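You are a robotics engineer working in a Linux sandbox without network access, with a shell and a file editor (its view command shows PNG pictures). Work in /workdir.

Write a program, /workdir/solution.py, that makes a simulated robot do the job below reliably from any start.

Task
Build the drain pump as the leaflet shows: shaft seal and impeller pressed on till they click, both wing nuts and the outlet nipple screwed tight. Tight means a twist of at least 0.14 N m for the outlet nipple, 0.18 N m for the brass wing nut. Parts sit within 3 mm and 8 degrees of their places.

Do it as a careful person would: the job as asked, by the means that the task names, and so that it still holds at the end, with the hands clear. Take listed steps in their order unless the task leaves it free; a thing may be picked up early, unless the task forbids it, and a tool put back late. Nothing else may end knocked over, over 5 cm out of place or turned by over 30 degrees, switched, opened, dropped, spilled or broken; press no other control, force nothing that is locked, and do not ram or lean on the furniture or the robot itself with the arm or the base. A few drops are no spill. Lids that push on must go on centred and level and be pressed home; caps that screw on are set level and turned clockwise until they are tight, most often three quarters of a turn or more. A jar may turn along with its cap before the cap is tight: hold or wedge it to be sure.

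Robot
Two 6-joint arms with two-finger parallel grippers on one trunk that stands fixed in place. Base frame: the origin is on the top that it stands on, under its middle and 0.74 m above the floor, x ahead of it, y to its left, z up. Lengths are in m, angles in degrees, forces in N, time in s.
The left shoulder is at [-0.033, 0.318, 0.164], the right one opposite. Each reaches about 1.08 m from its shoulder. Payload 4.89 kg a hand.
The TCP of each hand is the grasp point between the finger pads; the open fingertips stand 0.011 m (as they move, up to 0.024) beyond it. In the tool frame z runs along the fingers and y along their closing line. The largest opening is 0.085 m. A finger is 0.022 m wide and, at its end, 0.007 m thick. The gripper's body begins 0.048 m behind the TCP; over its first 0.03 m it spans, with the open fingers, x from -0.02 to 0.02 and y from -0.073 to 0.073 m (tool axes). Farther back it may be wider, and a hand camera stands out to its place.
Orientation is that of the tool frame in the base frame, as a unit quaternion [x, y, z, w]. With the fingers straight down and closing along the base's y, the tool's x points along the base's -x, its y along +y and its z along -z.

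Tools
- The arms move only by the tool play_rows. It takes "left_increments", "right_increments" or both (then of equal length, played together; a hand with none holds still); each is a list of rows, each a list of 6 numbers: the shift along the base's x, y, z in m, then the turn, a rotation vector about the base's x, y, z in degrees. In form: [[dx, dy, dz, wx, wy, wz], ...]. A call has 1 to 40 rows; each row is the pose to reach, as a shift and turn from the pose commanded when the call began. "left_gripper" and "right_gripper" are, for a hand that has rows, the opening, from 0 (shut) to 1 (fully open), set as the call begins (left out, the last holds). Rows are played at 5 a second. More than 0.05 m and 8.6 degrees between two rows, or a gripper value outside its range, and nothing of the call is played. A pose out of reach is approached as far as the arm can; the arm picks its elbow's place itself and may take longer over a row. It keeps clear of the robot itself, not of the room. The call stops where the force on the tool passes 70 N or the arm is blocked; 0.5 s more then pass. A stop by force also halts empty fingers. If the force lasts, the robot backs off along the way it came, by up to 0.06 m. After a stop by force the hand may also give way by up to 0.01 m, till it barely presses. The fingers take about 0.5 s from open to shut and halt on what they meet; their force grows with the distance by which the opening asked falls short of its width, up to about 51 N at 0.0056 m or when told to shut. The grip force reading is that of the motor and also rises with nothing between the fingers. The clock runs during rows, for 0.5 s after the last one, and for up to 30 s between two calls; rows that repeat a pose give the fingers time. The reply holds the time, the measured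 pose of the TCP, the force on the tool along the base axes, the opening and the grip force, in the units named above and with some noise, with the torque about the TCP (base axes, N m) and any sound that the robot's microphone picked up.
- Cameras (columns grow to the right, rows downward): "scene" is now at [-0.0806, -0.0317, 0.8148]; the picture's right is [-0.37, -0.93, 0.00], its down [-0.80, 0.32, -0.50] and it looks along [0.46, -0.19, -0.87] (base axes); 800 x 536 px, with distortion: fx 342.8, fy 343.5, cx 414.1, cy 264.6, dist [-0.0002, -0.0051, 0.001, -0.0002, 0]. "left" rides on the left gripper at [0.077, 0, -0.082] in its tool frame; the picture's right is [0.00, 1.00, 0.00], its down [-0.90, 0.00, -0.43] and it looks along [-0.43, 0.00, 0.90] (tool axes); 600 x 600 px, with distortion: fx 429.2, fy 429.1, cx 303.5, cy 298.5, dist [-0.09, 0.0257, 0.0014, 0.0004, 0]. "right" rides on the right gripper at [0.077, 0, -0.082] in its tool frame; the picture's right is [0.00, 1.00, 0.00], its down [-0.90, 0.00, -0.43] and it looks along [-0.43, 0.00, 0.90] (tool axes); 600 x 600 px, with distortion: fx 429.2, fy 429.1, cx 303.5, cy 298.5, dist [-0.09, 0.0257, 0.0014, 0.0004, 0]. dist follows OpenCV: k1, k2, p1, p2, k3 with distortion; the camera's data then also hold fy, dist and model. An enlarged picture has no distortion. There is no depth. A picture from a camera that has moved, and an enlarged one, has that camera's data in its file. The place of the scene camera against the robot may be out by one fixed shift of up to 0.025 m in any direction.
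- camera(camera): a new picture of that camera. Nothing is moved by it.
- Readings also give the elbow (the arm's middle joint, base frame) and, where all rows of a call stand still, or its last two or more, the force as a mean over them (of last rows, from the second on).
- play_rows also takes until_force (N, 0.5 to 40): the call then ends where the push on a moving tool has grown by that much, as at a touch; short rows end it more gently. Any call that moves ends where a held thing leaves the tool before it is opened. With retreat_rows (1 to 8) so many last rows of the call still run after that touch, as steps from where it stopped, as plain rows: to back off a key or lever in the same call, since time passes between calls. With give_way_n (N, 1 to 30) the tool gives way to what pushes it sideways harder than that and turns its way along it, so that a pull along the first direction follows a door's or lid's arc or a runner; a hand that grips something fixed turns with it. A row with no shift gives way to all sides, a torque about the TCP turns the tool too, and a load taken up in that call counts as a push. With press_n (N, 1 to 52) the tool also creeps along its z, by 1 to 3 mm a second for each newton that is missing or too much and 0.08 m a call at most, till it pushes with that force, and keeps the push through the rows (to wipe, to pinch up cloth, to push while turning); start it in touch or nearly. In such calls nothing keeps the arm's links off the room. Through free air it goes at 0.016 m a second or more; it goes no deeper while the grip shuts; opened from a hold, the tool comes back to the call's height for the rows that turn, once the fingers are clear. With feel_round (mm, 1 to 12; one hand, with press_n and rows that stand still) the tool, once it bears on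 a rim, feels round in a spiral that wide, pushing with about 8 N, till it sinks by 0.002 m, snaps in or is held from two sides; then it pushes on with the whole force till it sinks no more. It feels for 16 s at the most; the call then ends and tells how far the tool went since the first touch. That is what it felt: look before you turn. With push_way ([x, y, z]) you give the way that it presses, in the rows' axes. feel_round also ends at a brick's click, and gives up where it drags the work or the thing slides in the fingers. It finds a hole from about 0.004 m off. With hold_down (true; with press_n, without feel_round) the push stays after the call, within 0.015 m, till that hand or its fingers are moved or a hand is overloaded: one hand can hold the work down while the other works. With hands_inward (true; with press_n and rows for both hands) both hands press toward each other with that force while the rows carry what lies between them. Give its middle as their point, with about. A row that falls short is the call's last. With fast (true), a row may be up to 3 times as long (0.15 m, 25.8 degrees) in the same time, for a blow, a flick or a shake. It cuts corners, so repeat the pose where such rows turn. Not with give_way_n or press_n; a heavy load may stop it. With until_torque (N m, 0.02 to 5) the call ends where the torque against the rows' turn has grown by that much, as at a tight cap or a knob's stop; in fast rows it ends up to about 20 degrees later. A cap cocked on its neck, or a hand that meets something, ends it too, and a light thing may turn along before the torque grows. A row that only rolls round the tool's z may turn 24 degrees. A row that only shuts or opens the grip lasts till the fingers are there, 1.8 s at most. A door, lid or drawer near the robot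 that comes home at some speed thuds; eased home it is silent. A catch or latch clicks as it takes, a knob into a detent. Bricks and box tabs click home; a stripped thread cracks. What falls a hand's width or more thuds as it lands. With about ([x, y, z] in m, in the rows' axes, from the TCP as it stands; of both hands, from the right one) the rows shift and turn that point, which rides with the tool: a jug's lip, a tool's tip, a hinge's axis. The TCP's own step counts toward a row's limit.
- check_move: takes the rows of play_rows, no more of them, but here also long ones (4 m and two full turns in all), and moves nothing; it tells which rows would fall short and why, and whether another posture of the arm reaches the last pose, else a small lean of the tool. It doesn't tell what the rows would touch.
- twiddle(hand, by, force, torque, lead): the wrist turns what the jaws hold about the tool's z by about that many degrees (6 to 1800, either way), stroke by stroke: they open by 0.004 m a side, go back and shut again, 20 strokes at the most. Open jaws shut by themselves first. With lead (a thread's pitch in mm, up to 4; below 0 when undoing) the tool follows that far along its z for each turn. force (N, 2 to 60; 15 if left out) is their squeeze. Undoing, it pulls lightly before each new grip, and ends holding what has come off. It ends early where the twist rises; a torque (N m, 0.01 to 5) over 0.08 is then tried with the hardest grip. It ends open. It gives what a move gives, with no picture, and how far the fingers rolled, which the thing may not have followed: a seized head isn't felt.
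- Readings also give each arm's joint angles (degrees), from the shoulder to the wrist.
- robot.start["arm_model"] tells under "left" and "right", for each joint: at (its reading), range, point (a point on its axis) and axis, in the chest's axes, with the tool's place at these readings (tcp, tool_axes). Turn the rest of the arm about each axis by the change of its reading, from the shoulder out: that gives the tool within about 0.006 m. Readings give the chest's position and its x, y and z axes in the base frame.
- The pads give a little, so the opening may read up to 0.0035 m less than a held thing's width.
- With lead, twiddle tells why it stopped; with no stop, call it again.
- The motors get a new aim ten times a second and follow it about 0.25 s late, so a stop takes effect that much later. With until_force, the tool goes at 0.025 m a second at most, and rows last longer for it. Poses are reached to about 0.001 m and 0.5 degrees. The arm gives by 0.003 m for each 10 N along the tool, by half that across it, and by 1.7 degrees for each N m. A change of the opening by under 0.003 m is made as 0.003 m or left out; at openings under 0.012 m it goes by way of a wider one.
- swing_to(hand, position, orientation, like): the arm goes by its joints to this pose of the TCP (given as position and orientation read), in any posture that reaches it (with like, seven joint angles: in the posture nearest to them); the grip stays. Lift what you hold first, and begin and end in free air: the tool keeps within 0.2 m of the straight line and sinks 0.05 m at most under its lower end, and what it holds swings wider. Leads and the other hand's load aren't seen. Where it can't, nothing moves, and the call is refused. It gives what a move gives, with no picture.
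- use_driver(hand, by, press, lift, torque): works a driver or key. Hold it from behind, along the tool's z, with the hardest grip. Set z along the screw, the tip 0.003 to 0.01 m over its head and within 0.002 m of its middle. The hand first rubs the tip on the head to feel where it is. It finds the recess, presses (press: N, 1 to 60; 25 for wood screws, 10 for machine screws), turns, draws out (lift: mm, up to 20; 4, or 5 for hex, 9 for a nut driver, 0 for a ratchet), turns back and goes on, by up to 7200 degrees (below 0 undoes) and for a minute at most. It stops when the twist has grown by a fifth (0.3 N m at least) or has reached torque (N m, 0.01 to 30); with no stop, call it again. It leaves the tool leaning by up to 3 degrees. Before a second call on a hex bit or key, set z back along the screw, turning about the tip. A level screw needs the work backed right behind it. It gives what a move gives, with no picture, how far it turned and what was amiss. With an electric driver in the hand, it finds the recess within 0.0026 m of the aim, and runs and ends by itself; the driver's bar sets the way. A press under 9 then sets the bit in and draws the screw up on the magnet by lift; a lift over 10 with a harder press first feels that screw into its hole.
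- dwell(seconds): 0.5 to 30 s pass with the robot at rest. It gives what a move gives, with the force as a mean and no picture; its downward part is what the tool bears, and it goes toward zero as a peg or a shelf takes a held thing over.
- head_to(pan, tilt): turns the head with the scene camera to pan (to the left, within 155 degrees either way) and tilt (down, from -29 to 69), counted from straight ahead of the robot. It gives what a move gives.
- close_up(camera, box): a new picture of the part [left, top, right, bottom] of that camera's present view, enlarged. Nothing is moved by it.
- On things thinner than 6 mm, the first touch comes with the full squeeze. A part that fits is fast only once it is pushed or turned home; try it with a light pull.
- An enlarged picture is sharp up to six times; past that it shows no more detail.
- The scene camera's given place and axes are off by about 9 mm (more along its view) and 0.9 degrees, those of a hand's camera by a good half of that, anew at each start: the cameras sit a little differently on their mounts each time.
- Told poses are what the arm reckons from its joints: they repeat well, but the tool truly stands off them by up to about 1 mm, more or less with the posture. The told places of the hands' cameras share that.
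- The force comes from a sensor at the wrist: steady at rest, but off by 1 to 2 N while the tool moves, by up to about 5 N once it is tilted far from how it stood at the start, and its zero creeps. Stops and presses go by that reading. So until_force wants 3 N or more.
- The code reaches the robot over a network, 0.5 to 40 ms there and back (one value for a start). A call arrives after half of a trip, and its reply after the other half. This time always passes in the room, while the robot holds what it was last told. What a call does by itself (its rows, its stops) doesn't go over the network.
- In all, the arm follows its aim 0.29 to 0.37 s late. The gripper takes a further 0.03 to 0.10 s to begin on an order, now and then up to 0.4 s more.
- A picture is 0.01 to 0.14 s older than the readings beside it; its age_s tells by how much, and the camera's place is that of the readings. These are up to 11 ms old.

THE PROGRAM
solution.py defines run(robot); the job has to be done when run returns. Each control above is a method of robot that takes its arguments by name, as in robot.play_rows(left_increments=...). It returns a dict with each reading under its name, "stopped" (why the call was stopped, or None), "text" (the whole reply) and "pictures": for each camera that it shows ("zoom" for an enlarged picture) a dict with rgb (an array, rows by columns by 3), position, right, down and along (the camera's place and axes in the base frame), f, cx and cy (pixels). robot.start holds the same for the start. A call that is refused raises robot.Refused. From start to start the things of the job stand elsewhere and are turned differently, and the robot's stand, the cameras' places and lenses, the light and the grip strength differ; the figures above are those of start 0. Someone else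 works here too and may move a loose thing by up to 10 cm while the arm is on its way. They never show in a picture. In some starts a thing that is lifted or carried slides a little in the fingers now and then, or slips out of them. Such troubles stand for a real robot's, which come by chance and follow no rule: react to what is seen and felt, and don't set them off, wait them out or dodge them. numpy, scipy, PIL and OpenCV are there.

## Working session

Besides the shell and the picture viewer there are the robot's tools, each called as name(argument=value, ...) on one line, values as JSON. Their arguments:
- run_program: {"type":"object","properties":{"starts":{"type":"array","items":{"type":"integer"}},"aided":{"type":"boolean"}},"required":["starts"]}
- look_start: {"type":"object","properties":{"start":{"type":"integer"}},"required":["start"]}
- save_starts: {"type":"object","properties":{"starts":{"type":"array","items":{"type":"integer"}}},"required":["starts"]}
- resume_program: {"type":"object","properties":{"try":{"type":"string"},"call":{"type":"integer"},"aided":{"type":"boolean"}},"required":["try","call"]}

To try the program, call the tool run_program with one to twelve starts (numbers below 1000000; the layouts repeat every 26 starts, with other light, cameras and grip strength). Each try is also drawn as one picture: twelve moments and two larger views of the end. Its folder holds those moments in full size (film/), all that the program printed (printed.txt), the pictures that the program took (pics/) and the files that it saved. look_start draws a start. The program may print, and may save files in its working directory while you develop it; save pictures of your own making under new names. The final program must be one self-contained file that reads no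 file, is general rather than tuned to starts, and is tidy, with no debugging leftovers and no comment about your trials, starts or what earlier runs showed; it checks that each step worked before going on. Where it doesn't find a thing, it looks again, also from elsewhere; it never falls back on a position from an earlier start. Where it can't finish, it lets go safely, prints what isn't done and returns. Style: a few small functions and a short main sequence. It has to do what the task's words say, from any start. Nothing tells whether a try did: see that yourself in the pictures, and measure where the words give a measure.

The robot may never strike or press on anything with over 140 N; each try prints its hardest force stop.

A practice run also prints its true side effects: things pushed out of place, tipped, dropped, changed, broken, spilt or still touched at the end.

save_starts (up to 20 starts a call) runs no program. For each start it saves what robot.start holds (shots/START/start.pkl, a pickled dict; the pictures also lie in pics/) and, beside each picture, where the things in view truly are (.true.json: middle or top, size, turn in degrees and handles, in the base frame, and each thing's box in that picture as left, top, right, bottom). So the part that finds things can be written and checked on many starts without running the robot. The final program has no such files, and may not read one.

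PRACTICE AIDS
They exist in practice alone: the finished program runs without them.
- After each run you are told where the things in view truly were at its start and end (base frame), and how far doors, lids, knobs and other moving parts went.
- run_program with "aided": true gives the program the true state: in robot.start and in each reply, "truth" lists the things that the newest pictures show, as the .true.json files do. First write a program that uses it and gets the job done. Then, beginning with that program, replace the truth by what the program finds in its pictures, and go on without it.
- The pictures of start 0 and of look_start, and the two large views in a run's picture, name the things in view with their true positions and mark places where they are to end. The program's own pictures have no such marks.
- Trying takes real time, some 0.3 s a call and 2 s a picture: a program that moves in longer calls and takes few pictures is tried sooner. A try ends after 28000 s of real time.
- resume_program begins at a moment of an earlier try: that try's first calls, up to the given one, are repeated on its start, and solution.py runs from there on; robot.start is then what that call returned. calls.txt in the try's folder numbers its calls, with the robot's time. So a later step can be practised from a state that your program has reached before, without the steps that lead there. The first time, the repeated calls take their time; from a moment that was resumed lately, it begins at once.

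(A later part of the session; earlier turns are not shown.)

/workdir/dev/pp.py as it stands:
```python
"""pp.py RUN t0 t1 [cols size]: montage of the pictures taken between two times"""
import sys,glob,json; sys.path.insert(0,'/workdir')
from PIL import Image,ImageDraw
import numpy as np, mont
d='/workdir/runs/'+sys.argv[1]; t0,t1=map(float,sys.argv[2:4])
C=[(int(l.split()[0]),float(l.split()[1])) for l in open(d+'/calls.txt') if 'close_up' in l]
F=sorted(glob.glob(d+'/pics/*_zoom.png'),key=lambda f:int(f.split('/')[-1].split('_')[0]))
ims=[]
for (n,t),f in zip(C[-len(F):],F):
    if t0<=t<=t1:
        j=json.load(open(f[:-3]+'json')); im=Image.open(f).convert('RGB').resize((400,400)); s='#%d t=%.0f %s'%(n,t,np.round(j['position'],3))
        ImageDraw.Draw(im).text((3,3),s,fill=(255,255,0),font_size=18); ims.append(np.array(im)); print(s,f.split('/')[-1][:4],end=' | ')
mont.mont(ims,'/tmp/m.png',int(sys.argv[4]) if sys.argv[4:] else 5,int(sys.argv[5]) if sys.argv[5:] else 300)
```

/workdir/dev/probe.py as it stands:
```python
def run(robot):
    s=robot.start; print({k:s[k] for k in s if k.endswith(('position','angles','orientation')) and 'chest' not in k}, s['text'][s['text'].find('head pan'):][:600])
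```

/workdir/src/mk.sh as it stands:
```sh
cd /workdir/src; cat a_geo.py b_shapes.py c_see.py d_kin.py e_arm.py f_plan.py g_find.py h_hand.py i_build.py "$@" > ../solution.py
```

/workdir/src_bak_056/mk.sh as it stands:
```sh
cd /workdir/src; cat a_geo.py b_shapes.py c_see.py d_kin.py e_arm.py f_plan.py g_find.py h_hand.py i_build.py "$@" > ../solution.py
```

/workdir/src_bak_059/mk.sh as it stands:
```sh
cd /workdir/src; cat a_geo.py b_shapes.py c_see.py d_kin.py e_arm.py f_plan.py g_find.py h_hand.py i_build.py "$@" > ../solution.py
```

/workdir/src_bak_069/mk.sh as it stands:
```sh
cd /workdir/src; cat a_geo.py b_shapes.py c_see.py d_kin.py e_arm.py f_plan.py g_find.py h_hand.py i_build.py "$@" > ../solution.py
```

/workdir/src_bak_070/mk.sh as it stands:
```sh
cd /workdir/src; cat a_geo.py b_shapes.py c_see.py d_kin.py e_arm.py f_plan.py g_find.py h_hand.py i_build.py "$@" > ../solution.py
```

View /tmp/m.png

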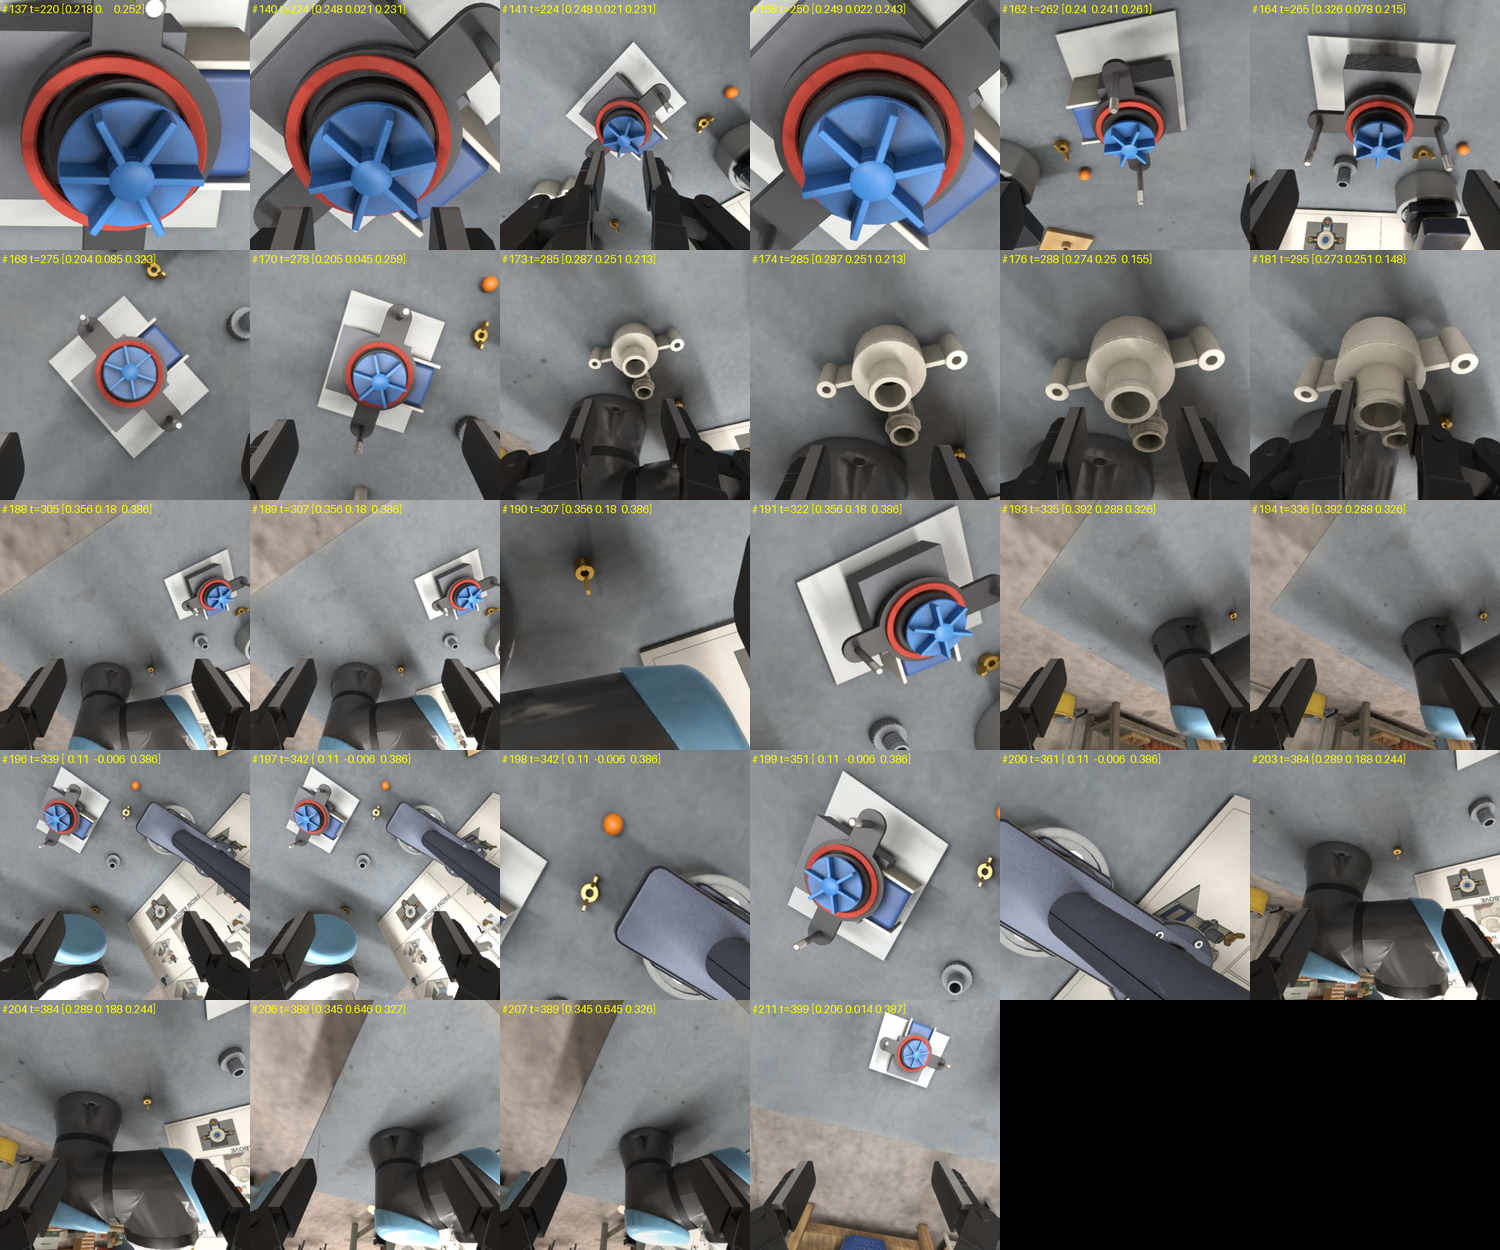

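```bash
cd /workdir && cp dev/probe.py solution.py; grep -n "def travel" -A48 src/f_plan.py; grep -n "def route" -A45 src/f_plan.py
```

```text
195:def travel(bench, arm, goal, width=None):
196-    """Takes the tool to a pose: back along the fingers, across, and in along the fingers."""
197-    step = difference(arm.pose, goal)
198-    if norm(step[:2]) < 0.02 and norm(step[3:]) < 20 and not abs(joints_for(arm.hand, goal)[0, 5] - arm.joints[5]) > 30:
199-        go_straight(arm, goal, width)
200-        return arm.expect(goal)
201-    start, end = joints_for(arm.hand, [backed(arm.pose), backed(goal)])
202-    if np.isnan(end).any():
203-        arm.missed.append(goal)
204-        raise Trouble(f'the {arm.hand} arm has no way in')
205-    if not arm.held or np.isnan(start).any():
206-        go_straight(arm, backed(arm.pose))
207-        start = arm.joints
208-    path = route(bench, arm, start, end, width or arm.width)
209-    path = kept_low(bench, arm, path) if arm.held else path
210-    first, last = links(arm.hand, path[[0, -1]])[-1]
211-    if arm.held:
212-        go_straight(arm, first)
213-        arm.expect(first)
214-    way_in = joints_for(arm.hand, [displaced(last, part * difference(last, goal)) for part in np.linspace(0, 1, 21)])
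215-    arm.follow(np.vstack([path, way_in[np.isfinite(way_in[:, 0])]]), width)
216-    arm.expect(goal)
217-
218-
219-def turn_range(bench, arm):
220-    """How far an arm may turn on its foot. Its shoulder, which sweeps low, keeps off the tall things; the builder's
221-    stands still till the motor is located, and the helper turns outward only where it stays over the work's table."""
222-    now = arm.joints[0]
223-    if arm is bench.builder and bench.loose['motor'] > sum(thing.doubt < HEAD_DOUBT for thing in bench.named('motor')):
224-        return now - 2, now + 2
225-    turns = now + np.arange(-360, 361, 2)
226-    balls = body(arm.hand, posture(0, 0, *DRAWN_IN) + np.outer(turns, np.eye(6)[0]))
227-    blocked = abs(turns) > LIMITS[0, 1]
228-    if arm is bench.helper:
229-        blocked |= (abs(turns - 20) > 110) | (turns < arm.outmost) & ~bench.in_front(balls[:, FIRST_UPPER - 1, :3])
230-    for thing in bench.named('motor') + bench.named('leaflet'):
231-        gaps = thing_gaps(thing, balls[:, FIRST_SHOULDER:FIRST_UPPER]).min(1)
232-        blocked |= gaps < min(SHOULDER_MARGIN, gaps[len(turns) // 2])
233-    return turns[blocked & (turns < now)].max() + 2, turns[blocked & (turns > now)].min() - 2
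234-
235-
236-def sweep(arm, joints):
237-    """The balls of an arm on its direct way to some joint angles."""
238-    return body(arm.hand, np.linspace(arm.joints, joints, 12))
239-
240-
241-def waiting_places(bench, arm):
242-    """Joint angles at which an arm may wait, with their costs: as it stands, or drawn in and turned aside."""
243-    now, (low, high), others = arm.joints[0], turn_range(bench, arm), bench.other(arm).balls
136:def route(bench, arm, start, goal, width):
137-    """Clear rows of joint angles from a start to a goal, at transit height or above (with a load, little above)."""
138-    def room(joints, ceiling):
139-        heights = links(arm.hand, joints)[-1][:, 2, 3]
140-        return np.c_[clearance(bench, arm, joints, width), heights - TRANSIT + 0.01, ceiling - heights]
141-
142-    ends = links(arm.hand, [start, goal])[-1]
143-    raised = joints_for(arm.hand, [rise(up) @ end for end in ends for up in (0.07, 0.15, 0.23)])
144-    on_the_way = links(arm.hand, np.linspace(start, goal, 5)[1:-1])[-1]
145-    sideways = joints_for(arm.hand, [frame(shift) @ tool for tool in on_the_way
146-                                     for shift in rim(4, 0)[::2, :3] * 0.015])
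147-    places = (0.27, 0.3), (0.3, 0.42), (0.38, 0.25), (0.45, 0.42), (0.55, 0.3), (0.65, 0.42), (0.28, 0.21), (0.5, 0.21)
148-    upright_ones = [posture(turn, roll, *place) for turn in (start[0], goal[0]) for roll in (start[5], goal[5])
149-                    for place in places]
150-    tiers = [(0, 0.02, 0.29), (12, 0.015, 0.29), (0, 0.02, 9), (12, 0.015, 9), (12, 0.005, 9), (30, 0, 9)]
151-    for count, spare, ceiling in tiers[0 if arm.held else 2:]:
152-        at_ends = room([start, goal], ceiling).min(0)
153-        least = np.minimum(at_ends - 4 * MM, spare).clip(np.minimum(at_ends, 0)) - MM
154-        scattered = np.repeat([start, goal], count, 0) + CHANCE.normal(0, (12, 15, 15, 20, 15, 25), (2 * count, 6))
155-        nodes = np.vstack([start, goal, raised, upright_ones, sideways[:2 * count], np.clip(scattered, *LIMITS.T)])
156-        path = shortest(nodes[(room(nodes, ceiling) > least).all(1)], lambda joints: room(joints, ceiling) > least)
157-        if path is not None:
158-            return path
159-    arm.missed.append(ends[1])
160-    raise Trouble(f'the {arm.hand} arm has no free way')
161-
162-
163-def kept_low(bench, arm, path):
164-    """A loaded arm's path, let down along the fingers as far as there is room, also over things not yet found."""
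165-    tools, depths, free = links(arm.hand, path)[-1], np.zeros(len(path)), np.ones(len(path), bool)
166-    unfound = [KINDS[name].shape.height for name, count in bench.loose.items() if len(bench.named(name)) < count]
167-    lowest = np.min(tools[:, 2, :3] @ arm.load[:, :3].T, 1) + tools[:, 2, 3]
168-    least = np.minimum(clearance(bench, arm, path, arm.width) - 4 * MM, 0.01)
169-    for level in np.arange(0.018 + max([0.007, *unfound]), lowest.max(), 0.012)[::-1]:
170-        deeper = np.maximum(lowest - level, 0) / -tools[:, 2, 2]
171-        joints = joints_for(arm.hand, tools @ [rise(depth) for depth in deeper])
172-        free &= (clearance(bench, arm, joints, arm.width) > least).all(1)
173-        depths[free] = deeper[free]
174-    index = np.arange(len(path))
175-    depths = (depths + 0.014 * np.maximum(abs(index - index[:, None]) - 1, 0)).min(1)
176-    joints = joints_for(arm.hand, tools @ [rise(depth) for depth in depths])
177-    return np.where(np.isnan(joints), path, joints)
178-
179-
180-def backed(pose, height=TRANSIT):
181-    """A tool pose drawn back along the fingers till it is at least so high."""
```

resume_program(try="069_start140", call=182)

```text
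start 140: the program ran to its end; ended at 297 s after 0 calls; force stops 0; side effects: pump housing on the floor; picture: runs/070_start140/film.png
truly, at the start (base frame, m): drain pump motor middle [0.197, 0.079, 0.056], turned -93.0 degrees; sealing ring middle [-0.034, -0.263, 0.022], turned 53.0 degrees; pump housing middle [0.167, 0.303, 0.029], turned -104.0 degrees; check ball middle [0.105, -0.037, 0.008], turned -38.0 degrees; shaft seal middle [0.273, -0.132, 0.006], turned 167.0 degrees; impeller middle [0.174, -0.097, 0.007], turned 59.0 degrees; brass wing nut middle [0.096, 0.016, 0.009], turned 97.0 degrees; brass wing nut middle [0.044, 0.282, 0.009], turned 162.0 degrees; outlet nipple middle [0.067, 0.127, 0.02], turned -49.0 degrees
truly, at the end (base frame, m): drain pump motor middle [0.196, 0.079, 0.056], turned -93.0 degrees; sealing ring middle [0.197, 0.079, 0.069], turned 2.0 degrees; pump housing middle [0.334, 0.178, 0.038], turned -162.0 degrees; check ball middle [0.105, -0.037, 0.008], turned -38.0 degrees; impeller middle [0.196, 0.079, 0.091], turned 56.0 degrees; brass wing nut middle [0.096, 0.016, 0.009], turned 97.0 degrees; brass wing nut middle [0.044, 0.282, 0.009], turned 162.0 degrees; outlet nipple middle [0.067, 0.127, 0.02], turned -49.0 degrees; leaflet middle [-0.174, 0.079, 0.133], turned 85.0 degrees
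{'left_position': [0.2129, 0.2837, 0.1942], 'left_orientation': [0.963, -0.247, -0.101, -0.023], 'left_joint angles': [7.0, -40.0, 0.0, 135.8, 84.6, 94.1, 158.6], 'right_position': [0.0966, -0.0924, 0.4195], 'right_orientation': [-0.497, 0.868, 0.0, 0.001], 'right_joint angles': [59.6, -24.4, 0.0, 98.0, 73.8, 90.0, 0.1]} head pan, tilt: [-20.1, 68.7]
stopped in row 6 (left hand): the held thing left the tool; the commanded pose is now the measured one
```

```bash
cd /workdir && sh src/mk.sh; cmp solution.py runs/069_start140/solution.py && echo same
```

```text
same
```

View /workdir/runs/069_start135/film.png

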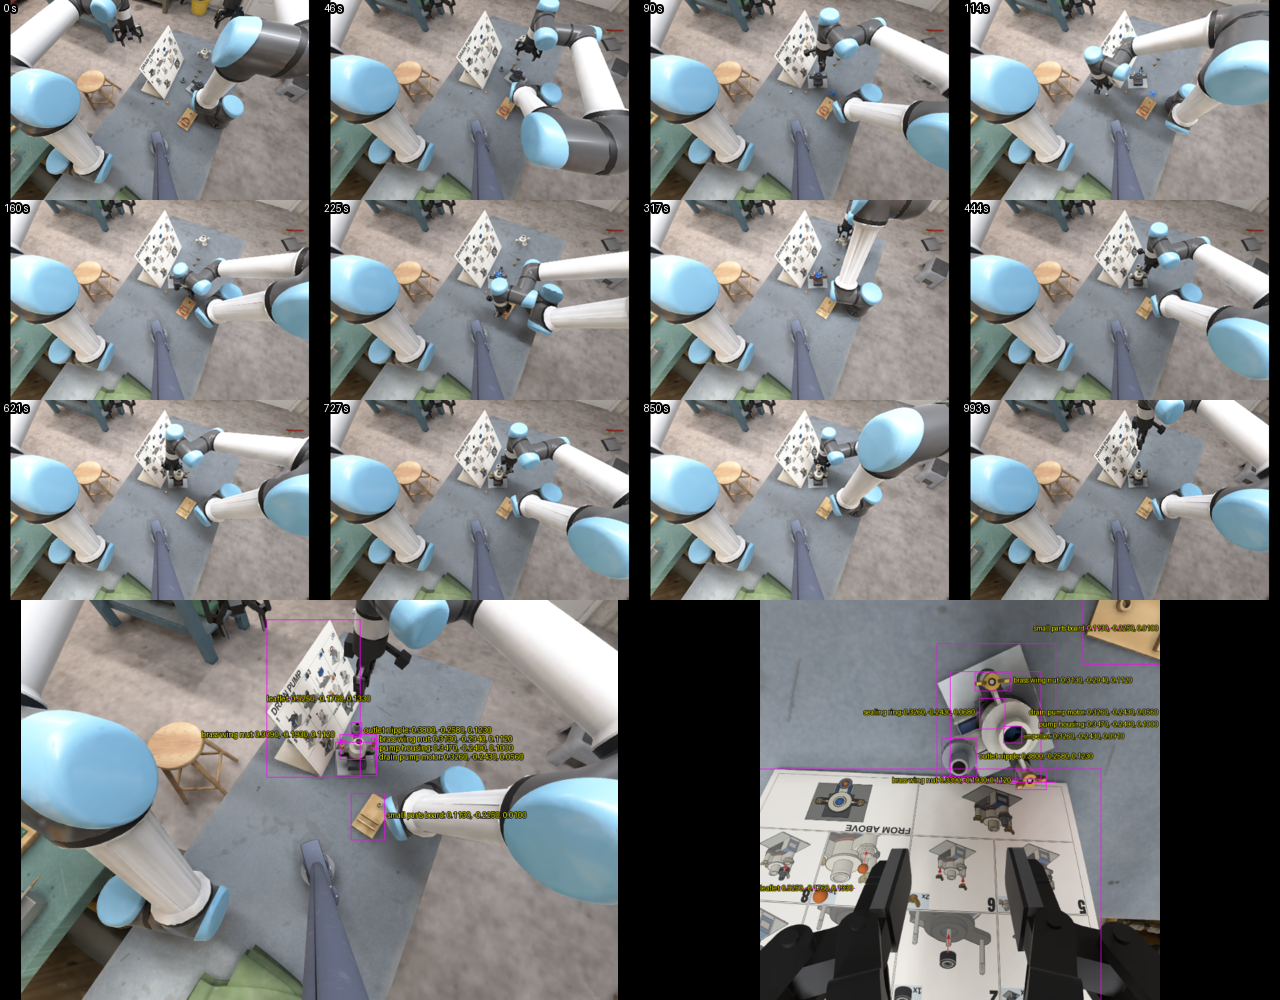

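```bash
cd /workdir && ls runs/069_start135/film; python - <<'E'
import glob,numpy as np,cv2
from PIL import Image
F=sorted(glob.glob('runs/069_start135/film/*'))
ims=[np.array(Image.open(f).convert('RGB')) for f in F if f.endswith(('png','jpg'))]
print([i.shape for i in ims])
ref=cv2.cvtColor(ims[2],cv2.COLOR_RGB2GRAY)
h,w=ref.shape
x0,x1,y0,y1=int(w*0.435),int(w*.475),int(h*.2),int(h*.35)
for f,i in zip(F,ims):
    g=cv2.cvtColor(i,cv2.COLOR_RGB2GRAY)
    if g.shape!=ref.shape: continue
    r=cv2.matchTemplate(g[y0-15:y1+15,x0-15:x1+15],ref[y0:y1,x0:x1],cv2.TM_CCOEFF_NORMED); _,m,_,l=cv2.minMaxLoc(r); print(f,round(m,2),l)
E
```

```text
00_0s.png
01_46s.png
02_90s.png
03_114s.png
04_160s.png
05_225s.png
06_317s.png
07_444s.png
08_621s.png
09_727s.png
10_850s.png
11_993s.png
[(400, 640, 3), (400, 640, 3), (400, 640, 3), (400, 640, 3), (400, 640, 3), (400, 640, 3), (400, 640, 3), (400, 640, 3), (400, 640, 3), (400, 640, 3), (400, 640, 3), (400, 640, 3)]
runs/069_start135/film/00_0s.png 0.1 (22, 30)
runs/069_start135/film/01_46s.png 0.94 (19, 17)
runs/069_start135/film/02_90s.png 1.0 (15, 15)
runs/069_start135/film/03_114s.png 0.34 (30, 0)
runs/069_start135/film/04_160s.png 0.99 (15, 15)
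runs/069_start135/film/05_225s.png 0.99 (15, 15)
runs/069_start135/film/06_317s.png 0.99 (15, 15)
runs/069_start135/film/07_444s.png 0.99 (15, 15)
runs/069_start135/film/08_621s.png 0.99 (15, 15)
runs/069_start135/film/09_727s.png 0.99 (15, 15)
runs/069_start135/film/10_850s.png 0.98 (15, 15)
runs/069_start135/film/11_993s.png 0.91 (15, 15)
```

```bash
cd /workdir && awk '$2<110' runs/069_start135/calls.txt | awk '{printf "%s:%s:%s ", $1,$2,substr($4,1,2)}'; echo; python dev/pp.py 069_start135 0 108 6 250
```

```text
1:1.5:pl 2:3.4:pl 3:4.4:he 4:4.4:cl 5:5.6:cl 6:7.9:cl 7:9.0:cl 8:13.5:cl 9:15.4:cl 10:17.7:cl 11:20.5:pl 12:20.5:cl 13:27.8:pl 14:27.8:cl 15:36.3:pl 16:36.3:cl 17:45.8:pl 18:45.8:cl 19:49.1:pl 20:49.1:cl 21:50.5:pl 22:54.4:pl 23:54.4:cl 24:58.8:pl 25:58.8:cl 26:64.4:pl 27:64.4:cl 28:64.6:cl 29:67.1:pl 30:67.1:cl 31:70.5:pl 32:71.5:pl 33:73.0:pl 34:74.5:pl 35:74.5:cl 36:77.5:pl 37:80.4:pl 38:80.4:cl 39:81.6:pl 40:83.5:pl 41:85.0:pl 42:86.9:pl 43:89.5:pl 44:93.2:pl 45:93.2:cl 46:93.3:cl 47:95.0:pl 48:95.0:cl 49:96.7:pl 50:97.8:pl 51:99.3:pl 52:100.7:pl 53:100.7:cl 54:102.9:pl 55:102.9:cl 56:104.0:pl 57:106.1:pl 58:107.6:pl 59:109.4:pl 
#4 t=4 [-0.094 -0.024  0.803] 004_ | #5 t=6 [-0.094 -0.024  0.803] 005_ | #6 t=8 [-0.094 -0.024  0.803] 007_ | #7 t=9 [-0.094 -0.024  0.803] 008_ | #8 t=14 [-0.094 -0.024  0.803] 009_ | #9 t=15 [ 0.428 -0.553  0.472] 011_ | #10 t=18 [ 0.484 -0.004  0.47 ] 012_ | #12 t=20 [ 0.266 -0.366  0.421] 015_ | #14 t=28 [ 0.393 -0.337  0.525] 018_ | #16 t=36 [ 0.246 -0.171  0.401] 021_ | #18 t=46 [ 0.371 -0.451  0.294] 024_ | #20 t=49 [ 0.25  -0.447  0.24 ] 026_ | #23 t=54 [ 0.213 -0.292  0.295] 030_ | #25 t=59 [ 0.366 -0.329  0.241] 032_ | #27 t=64 [ 0.365 -0.338  0.26 ] 035_ | #28 t=65 [ 0.365 -0.338  0.26 ] 036_ | #30 t=67 [ 0.366 -0.339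  0.223] 038_ | #35 t=74 [ 0.365 -0.34   0.195] 044_ | #38 t=80 [ 0.341 -0.165  0.197] 048_ | #45 t=93 [0.21  0.024 0.18 ] 057_ | #46 t=93 [0.21  0.023 0.18 ] 058_ | #48 t=95 [0.217 0.017 0.11 ] 061_ | #53 t=101 [0.214 0.018 0.117] 067_ | #55 t=103 [ 0.197 -0.     0.119] 069_ | 
```

View /tmp/m.png

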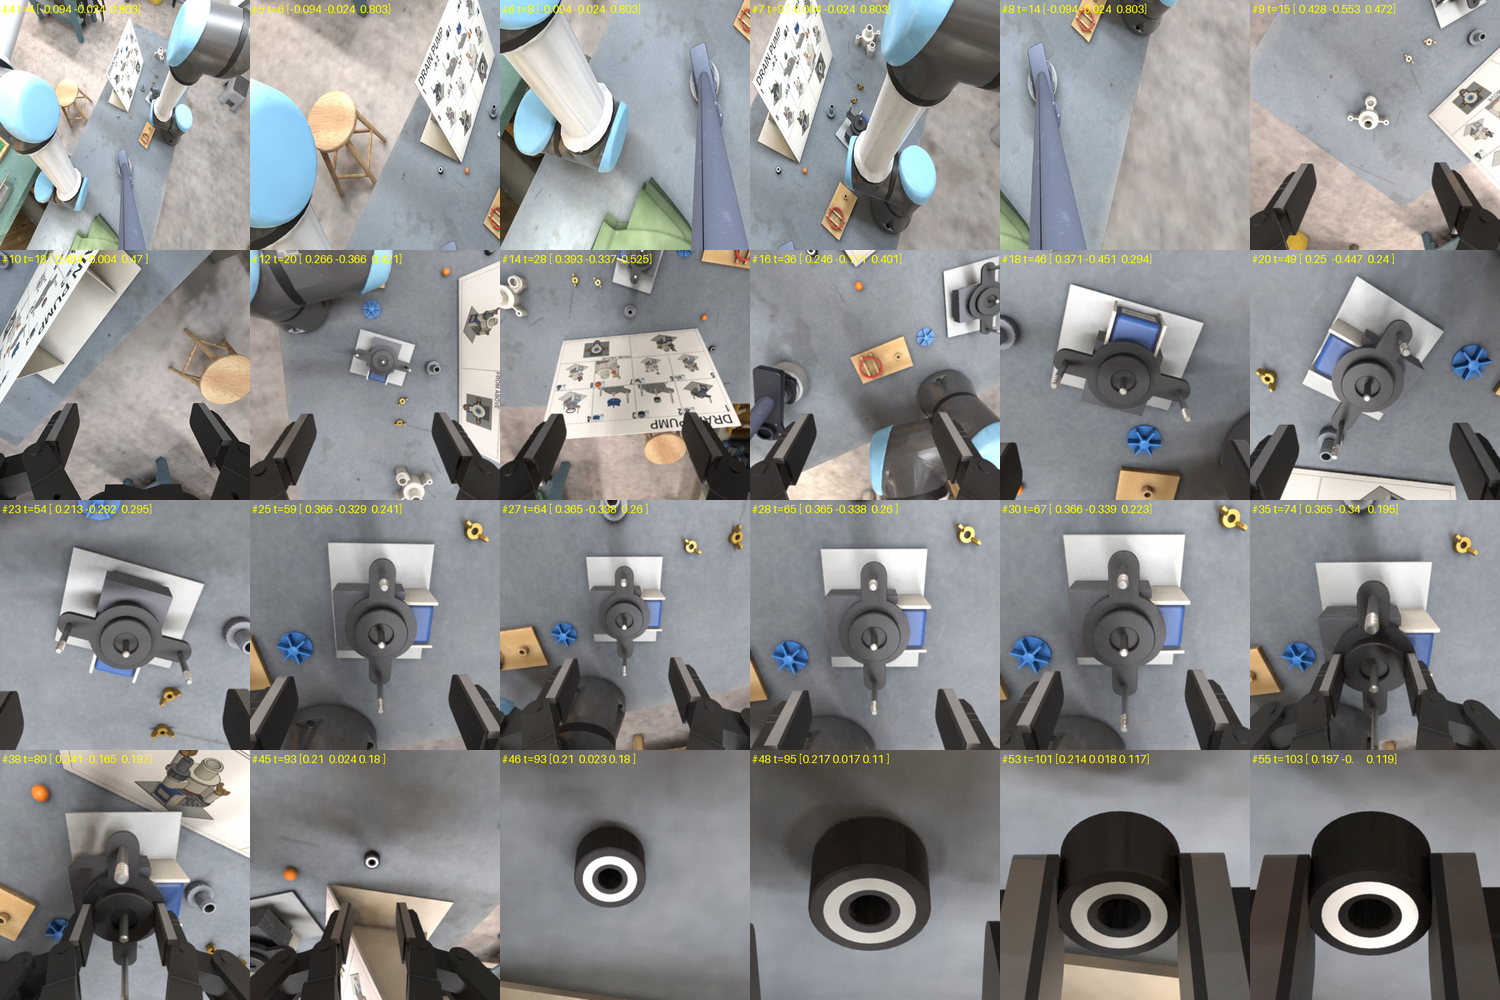

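```bash
cd /workdir && sed -n 1,135p src/f_plan.py
```

```text
# ---------------------------------------------------------------- keeping clear of everything

TRANSIT, SHOULDER_MARGIN, ROOMY, TIGHT = 0.2, 0.028, 0.03, 0.015
DRAWN_IN, MISS_COST = (0.33, 0.42), 6
CHANCE = np.random.default_rng(0)
HEAD_DOUBT, HAND_DOUBT, CLOSE_DOUBT = 0.05, 0.012, 0.002
GROUND = np.array(list(itertools.product(np.arange(-0.4, 0.9, 0.03), np.arange(-0.9, 0.9, 0.03), [0])))


class Bench:
    """The two arms, the margin that they keep to the robot's own parts, and what is known of the things."""

    def __init__(self, robot):
        self.robot, self.builder, self.helper = robot, Arm(robot, 'right'), Arm(robot, 'left')
        self.things, self.pump, self.screws, self.ground, self.hint = [], None, {}, None, None
        self.loose = {name: kind.count for name, kind in KINDS.items()}
        self.glances, self.margin, self.mistaken, self.lost = np.zeros(len(GROUND)), ROOMY, [], set()

    def other(self, arm):
        return self.helper if arm is self.builder else self.builder

    def named(self, name):
        return [thing for thing in self.things if thing.name == name]

    def in_front(self, points):
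        """Which points lie on the stretch of table that the leaflet faces, where the work is laid out."""
        across, ahead = carry(inv(self.named('leaflet')[0].pose), points).T[:2]
        return (abs(across - 0.05) < 0.58) & (abs(ahead + 0.24) < 0.36) & ((abs(across) > 0.2) | (ahead < -0.11))

    def worth_searching(self, points):
        """Which points lie where the work is laid out, or clear of the leaflet and near where a thing was lost."""
        to_hint, to_leaflet = (norm(points[..., :2] - place[:2], axis=-1)
                               for place in (self.hint, self.named('leaflet')[0].middle))
        return self.in_front(points) | (to_hint < 0.18) & (to_leaflet > 0.23)

    def look(self, arm, point=None, radius=None):
        balls = np.vstack([MAST, arm.balls[:FIRST_WRIST], self.other(arm).balls])
        return View(arm.zoom(point, radius), arm.mount, balls, arm.pose, arm.width)

    def look_at(self, arm, thing, margin):
        view = self.look(arm, thing.middle, thing.shape.radius + margin)
        view.screens = [other for other in self.things if other is not thing]
        return view

    def supposing(self, thing, *moved):
        """The bench as it would be with a thing taken away, or moved."""
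        future = copy.copy(self)
        future.things = [other for other in self.things if other is not thing] + list(moved)
        future.loose = {**self.loose, thing.name: len(future.named(thing.name))}
        return future


def offsets(thing, points):
    """How far points lie beside, above and under each of a thing's solids."""
    x, y, half_x, half_y, r, bottom, top = thing.shape.solids.T
    u, v, w = np.moveaxis(carry(inv(thing.pose), points), -1, 0)[..., None]
    return np.hypot(np.maximum(abs(u - x) - half_x, 0), np.maximum(abs(v - y) - half_y, 0)) - r, w - top, bottom - w


def thing_gaps(thing, balls):
    """The gap between each ball and a thing; only balls as small as a fingertip get under its overhangs."""
    beside, above, under = offsets(thing, balls[..., :3])
    under *= balls[..., 3:] < 0.015
    return np.hypot((beside - thing.doubt).clip(0), np.maximum(above + 2 * MM, under).clip(0)).min(-1) - balls[..., 3]


def surface(things, points):
    """The height of what lies under each point, or just over it: the table or a top of one of the things."""
    tops = [0 * points[..., 2]]
    for beside, above, _ in (offsets(thing, points) for thing in things):
        tops.append(np.where((beside <= 0) & (above > -4 * MM), points[..., 2:] - above, 0).max(-1))
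    return np.max(tops, 0)


def ball_gaps(balls, others):
    """The gap between each ball and the nearest of the others."""
    gaps = cdist(balls.reshape(-1, 4)[:, :3], others[:, :3]) - others[:, 3]
    return gaps.min(1).reshape(balls.shape[:-1]) - balls[..., 3]


def leeway(bench, balls, spare=()):
    """The room that each ball of an arm has beyond its margin to the mast, its own arm, the table and the things.

    The pads and the load may touch the things in spare."""
    index, heights = np.arange(balls.shape[1]), balls[..., 2] - balls[..., 3]
    gaps = ball_gaps(balls, MAST) - np.where(index < FIRST_CAMERA, bench.margin - 0.012, 0.008)
    outer, inner = balls[:, FIRST_WRIST:, None], balls[:, None, :FIRST_ELBOW]
    own = norm(outer[..., :3] - inner[..., :3], axis=3) - outer[..., 3] - inner[..., 3] - bench.margin
    gaps[:, FIRST_WRIST:] = np.minimum(gaps[:, FIRST_WRIST:], own.min(2))
    low = (index >= FIRST_SHOULDER) & ((index < FIRST_PAD) | (index < FIRST_LOAD) & (heights < -MM))
    gaps[low] = np.minimum(gaps, heights)[low]
    margins = np.select([index < FIRST_UPPER, index < FIRST_PAD, index < FIRST_LOAD],
                        [SHOULDER_MARGIN, 0.005, MM], 0.005)
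    for thing in bench.things:
        part = slice(FIRST_SHOULDER, FIRST_PAD if thing in spare else None)
        margin = np.maximum(margins[part], 0.016 * (thing.name == 'leaflet'))
        gaps[:, part] = np.minimum(gaps[:, part], thing_gaps(thing, balls[:, part]) - margin)
    return gaps


def between(start, goal):
    return np.linspace(start, goal, int((abs(goal - start) / (1.5, 1.5, 1.5, 3, 3, 5)).max()) + 2)


def shortest(nodes, free):
    """The shortest way from the first row of joint angles to the second, over others, along free legs; or None."""
    costs, checked = cdist(*[nodes * (1, 1, 1, 0.5, 0.5, 0.5)] * 2, 'chebyshev') + 5, set()
    for _ in range(300):
        lengths, before = dijkstra(costs, indices=1, return_predecessors=True)
        if np.isinf(lengths[0]):
            break
        legs = [(0, before[0])]
        while legs[-1][1] != 1:
            legs.append((legs[-1][1], before[legs[-1][1]]))
        for i, j in sorted(set(legs) - checked):
            if not free(between(nodes[i], nodes[j])).all():
                costs[i, j] = costs[j, i] = np.inf
                break
            checked.add((i, j))
        else:
            return np.vstack([between(nodes[i], nodes[j]) for i, j in legs])
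    return None


def clearance(bench, arm, joints, width):
    """For rows of joint angles: the leeway of each ball, also to the other arm, and the wrist's to the arm's foot."""
    balls = body(arm.hand, joints, width, arm.load)
    gaps = np.minimum(leeway(bench, balls), ball_gaps(balls, bench.other(arm).balls) - ROOMY)
    side, _, link, _, wrist, _ = links(arm.hand, joints)
    ahead = HANDED[arm.hand] * dot(wrist + WRIST * link - SHOULDER[arm.hand], np.cross(side, UP))
    return np.c_[gaps, ahead - 0.125]
```

```bash
cd /workdir && sed -n 296,430p src/h_hand.py; grep -n -i "leaflet" src/*.py
```

```text
    """Opens the fingers and draws them back; gives the thing that they held."""
    thing, arm.held = arm.held, None
    arm.grip(arm.opening)
    arm.line(arm.pose @ rise(-0.05), 0.012)
    return thing


def lower(arm, height, force=5):
    """Lowers the held thing till it bears on something, to 3 mm under a height at most."""
    return arm.lift(height - 3 * MM - arm.held.pose[2, 3], 0.0025, until_force=force)


def haul(thing, poses):
    """The cost of carrying a thing to poses; it is high for the motor, which would do harm if it fell."""
    return (6 if thing.name == 'motor' else 2) * norm(poses[..., :2, 3] - thing.pose[:2, 3], axis=-1)


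def free_spots(bench, thing):
    """Poses on the table where a thing has room, first those that are roomy, near and handy for the builder."""
    others = [other for other in bench.things if other is not thing]
    turns = (0, 45, -45, 90) if thing.name == 'motor' else (0,)
    spots = np.array([frame(place) @ spin(heading(thing.pose) + turn) for place in bench.ground for turn in turns])
    edges = np.vstack([np.zeros(3), thing.shape.edges[::6, :3]]) * (1, 1, 0)
    balls = np.pad(edges @ spots[:, :3, :3].transpose(0, 2, 1) + spots[:, None, :3, 3], ((0, 0), (0, 0), (0, 1)))
    room = np.min([ball_gaps(balls, np.c_[FEET, (0, 0, 0), (0.12, 0.11, 0.11)])]
                  + [thing_gaps(other, balls) - 0.03 * (other is bench.pump) for other in others], axis=(0, 2))
    reach = norm(spots[:, :2, 3] - SHOULDER['right'][:2], axis=1)
    costs = (60 * np.maximum(abs(reach - 0.46) - 0.17, 0) + 40 * np.maximum(0.06 - room, 0)
             + haul(thing, spots) + np.tile(np.abs(turns), len(bench.ground)) / 200)
    return spots[room > 0.008][np.argsort(costs[room > 0.008])]


def eased(hold):
    """The hold that a thing is set down by. One taken lying is let go while it still leans, and rocks onto its foot;
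    one taken on its head is first laid on its side."""
    axis, left = np.cross(UP, -hold[2, :3]), lean(DOWN @ hold) - STEEPEST
    return hold @ frame(turn=axis / norm(axis) * (left if left < 50 else 90)) @ rise(-5 * MM) if left > 0 else hold


def landings(bench, arm, thing, hold, opening):
    """Plans to set a thing down on the free spots that an arm reaches, the best first."""
    turns = np.array([spin(turn) for turn in range(0, 360, 180 if thing.name == 'motor' else 30)]) @ inv(eased(hold))
    for spot in free_spots(bench, thing):
        if np.isfinite(joints_for(arm.hand, spot @ turns)).any():
            options = [way_down(pose) for pose in rise(0.007) @ spot @ turns]
            plan = choose(bench.supposing(thing), arm, options, 0, opening, thing.at(hold).balls)
            if plan:
                yield plan


def suits(bench, thing):
    """Whether the builder can work on a thing where it stands: grasp a part upright, turn its hand over the motor."""
    if thing.name != 'motor':
        plan = grasp_plan(bench, bench.builder, thing, UPRIGHT, roughly=True)
        return plan is not None and plan.cost < 2 * MISS_COST
    pump = thing.at(thing.pose)
    pump.shape = FINISHED
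    places = [thing.pose @ frame((x * MM, y * MM, 0.15)) for x, y in ((0, 0), (-STUD, 0), (STUD, 0), (0, OUTLET))]
    poses = np.array([place @ spin(turn) @ DOWN for place in places for turn in range(0, 360, 30)])
    rolls = joints_for('right', poses)[:, 5]
    reached = poses[np.isfinite(rolls)]
    return (norm(thing.pose[:2, 3] - SHOULDER['right'][:2]) > 0.255 and np.isnan(rolls).sum() <= len(places)
            and all(choose(bench.supposing(thing, stage), bench.builder, [reached], 0, 0.04, spare=[stage])
                    for stage in (pump, thing)))


def out_of_reach(bench, part):
    return not any(grasp_plan(bench, arm, part, TILTS[:7], roughly=True) for arm in (bench.builder, bench.helper))


def shuts_in(bench, motor):
    """Whether the pump would keep both hands from a part that one of them could take without it."""
    pump = motor.at(motor.pose)
    pump.shape, pump.doubt = FINISHED, CLOSE_DOUBT
    return any(out_of_reach(bench.supposing(motor, pump), part) and not out_of_reach(bench.supposing(motor), part)
               for part in bench.things if part.name in GRIPS and part is not motor)


def landing(bench, arm, thing, hold, opening):
    """The best plan to set a thing down, and whether the builder can then work on it."""
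    first = None
    for plan in itertools.islice(landings(bench, arm, thing, hold, opening), 50):
        moved, first = thing.at(on_table(plan.poses[-1] @ hold)), first or plan
        future = bench.supposing(thing, moved)
        if suits(future, moved) and not (thing.name == 'motor' and shuts_in(future, moved)):
            return plan, True
    return first, False


def set_down(bench, arm):
    """Sets what a hand holds on a free spot of the table."""
    plan, _ = landing(bench, arm, arm.held, arm.hold, arm.opening)
    if not plan:
        raise Trouble(f'there is no free spot for the {arm.held.name}')
    go(bench, plan, rise(0.02) @ plan.poses[-1])
    check_hold(bench, arm)
    hold = eased(arm.hold)
    arm.line(rise(0.012) @ on_table(plan.poses[-1] @ hold) @ inv(hold))
    lower(arm, -4 * MM)
    thing = release(arm)
    thing.pose = rise(-thing.bottom[2]) @ thing.pose if lean(thing.pose) > 60 else on_table(thing.pose)
    bench.things.append(thing)
    bench.loose[thing.name] += 1


def mover(bench, thing, tilts):
    """A plan to grasp a thing for the hand that can then set it down best; or None."""
    choices = []
    for arm in (bench.builder, bench.helper):
        plan = grasp_plan(bench, arm, thing, tilts, roughly=True)
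        if not plan:
            continue
        end, good = landing(bench, arm, thing, inv(plan.poses[-1]) @ thing.pose, plan.grip.opening * MM)
        if end:
            choices.append((plan.cost + (arm is bench.helper) + haul(thing, end.poses[-1]) + 8 * (not good), plan))
    return min(choices, key=lambda choice: choice[0])[1] if choices else None


def relocate(bench, thing):
    """Carries a thing to where the builder can work on it, or else nearer to there."""
    tilts = TILTS[:3] if thing.name == 'motor' else TILTS
    for bench.margin in (ROOMY, TIGHT):
        plan = mover(bench, thing, tilts)
        if plan and plan.cost <= MISS_COST:
            break
    if plan and plan.arm.calibrated:
        take(bench, plan, thing, tilts)
        return set_down(bench, plan.arm)
    bench.margin = ROOMY
    arm = plan.arm if plan else thing.doubt > CLOSE_DOUBT and look_from(bench, thing, (0.22, 0.3))
    if not arm:
        lose(bench, thing)
        raise Trouble(f'neither hand can move the {thing.name}')
    if arm.calibrated:
        inspect(bench, arm, thing)
src/a_geo.py:1:"""Builds the drain pump from its leaflet: seal, impeller, ring, housing, wing nuts, ball, nipple.
src/b_shapes.py:34:    """A point of the leaflet's slanted sheet."""
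src/b_shapes.py:141:LEAFLET = Shape(
src/b_shapes.py:188:    Kind('leaflet', LEAFLET, 360, (), (), GREY, 6, 0),
src/c_see.py:176:    """How well the leaflet's print matches the picture, for each place on a grid in the axes of a pose."""
src/c_see.py:186:def leaflet_in(view, guess=None):
src/c_see.py:187:    """The leaflet where its print matches a picture best, anywhere or near a guess; None if it doesn't."""
src/c_see.py:196:    leaflet = Thing(KINDS['leaflet'], pose, score=scores.max())
src/c_see.py:197:    found = leaflet.score > 0.22 and fit([view], leaflet, (10, 8, 6, 4, 4), (0.02, 0.02, 0, 0, 0, 5)) > 0.3
src/c_see.py:198:    return leaflet if found else None
src/f_plan.py:28:        """Which points lie on the stretch of table that the leaflet faces, where the work is laid out."""
src/f_plan.py:29:        across, ahead = carry(inv(self.named('leaflet')[0].pose), points).T[:2]
src/f_plan.py:33:        """Which points lie where the work is laid out, or clear of the leaflet and near where a thing was lost."""
src/f_plan.py:34:        to_hint, to_leaflet = (norm(points[..., :2] - place[:2], axis=-1)
src/f_plan.py:35:                               for place in (self.hint, self.named('leaflet')[0].middle))
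src/f_plan.py:36:        return self.in_front(points) | (to_hint < 0.18) & (to_leaflet > 0.23)
src/f_plan.py:98:        margin = np.maximum(margins[part], 0.016 * (thing.name == 'leaflet'))
src/f_plan.py:230:    for thing in bench.named('motor') + bench.named('leaflet'):
src/g_find.py:61:    """Turns the head till it sees the leaflet, and searches the table in front of that."""
src/g_find.py:64:        leaflet = leaflet_in(head_view(bench, [0, 0, 800, 536]))
src/g_find.py:65:        if leaflet:
src/g_find.py:68:        raise Trouble('found no leaflet')
src/g_find.py:69:    leaflet.doubt = HEAD_DOUBT
src/g_find.py:70:    bench.hint = carry(leaflet.pose, np.array([0, -0.3, 0]))
src/g_find.py:71:    enter(bench, leaflet)
src/g_find.py:74:        view.screens = [Thing(leaflet.kind, leaflet.pose)]
src/g_find.py:95:    wide.screens = bench.named('motor') + bench.named('leaflet')
src/g_find.py:109:    for known in bench.named('leaflet'):
src/g_find.py:110:        leaflet = known.doubt > HAND_DOUBT and len(view.outline(known)[0]) > 60 and leaflet_in(view, known)
src/g_find.py:111:        if leaflet:
src/g_find.py:112:            known.pose, known.doubt = leaflet.pose, HAND_DOUBT
src/g_find.py:159:        vague.sort(key=lambda thing: thing.name not in ('motor', 'leaflet'))
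src/g_find.py:162:            if vague[0].doubt > HAND_DOUBT and vague[0].name == 'leaflet':
src/h_hand.py:211:    Where room is tight, the fingertips may come right up to the leaflet."""
src/h_hand.py:213:             or (bench.margin == TIGHT if other.name == 'leaflet' else roughly and other.doubt > CLOSE_DOUBT)]
src/h_hand.py:234:        neighbour = other.name not in ('leaflet', thing.name) and apart(other.pose, thing.pose) < 0.15
```

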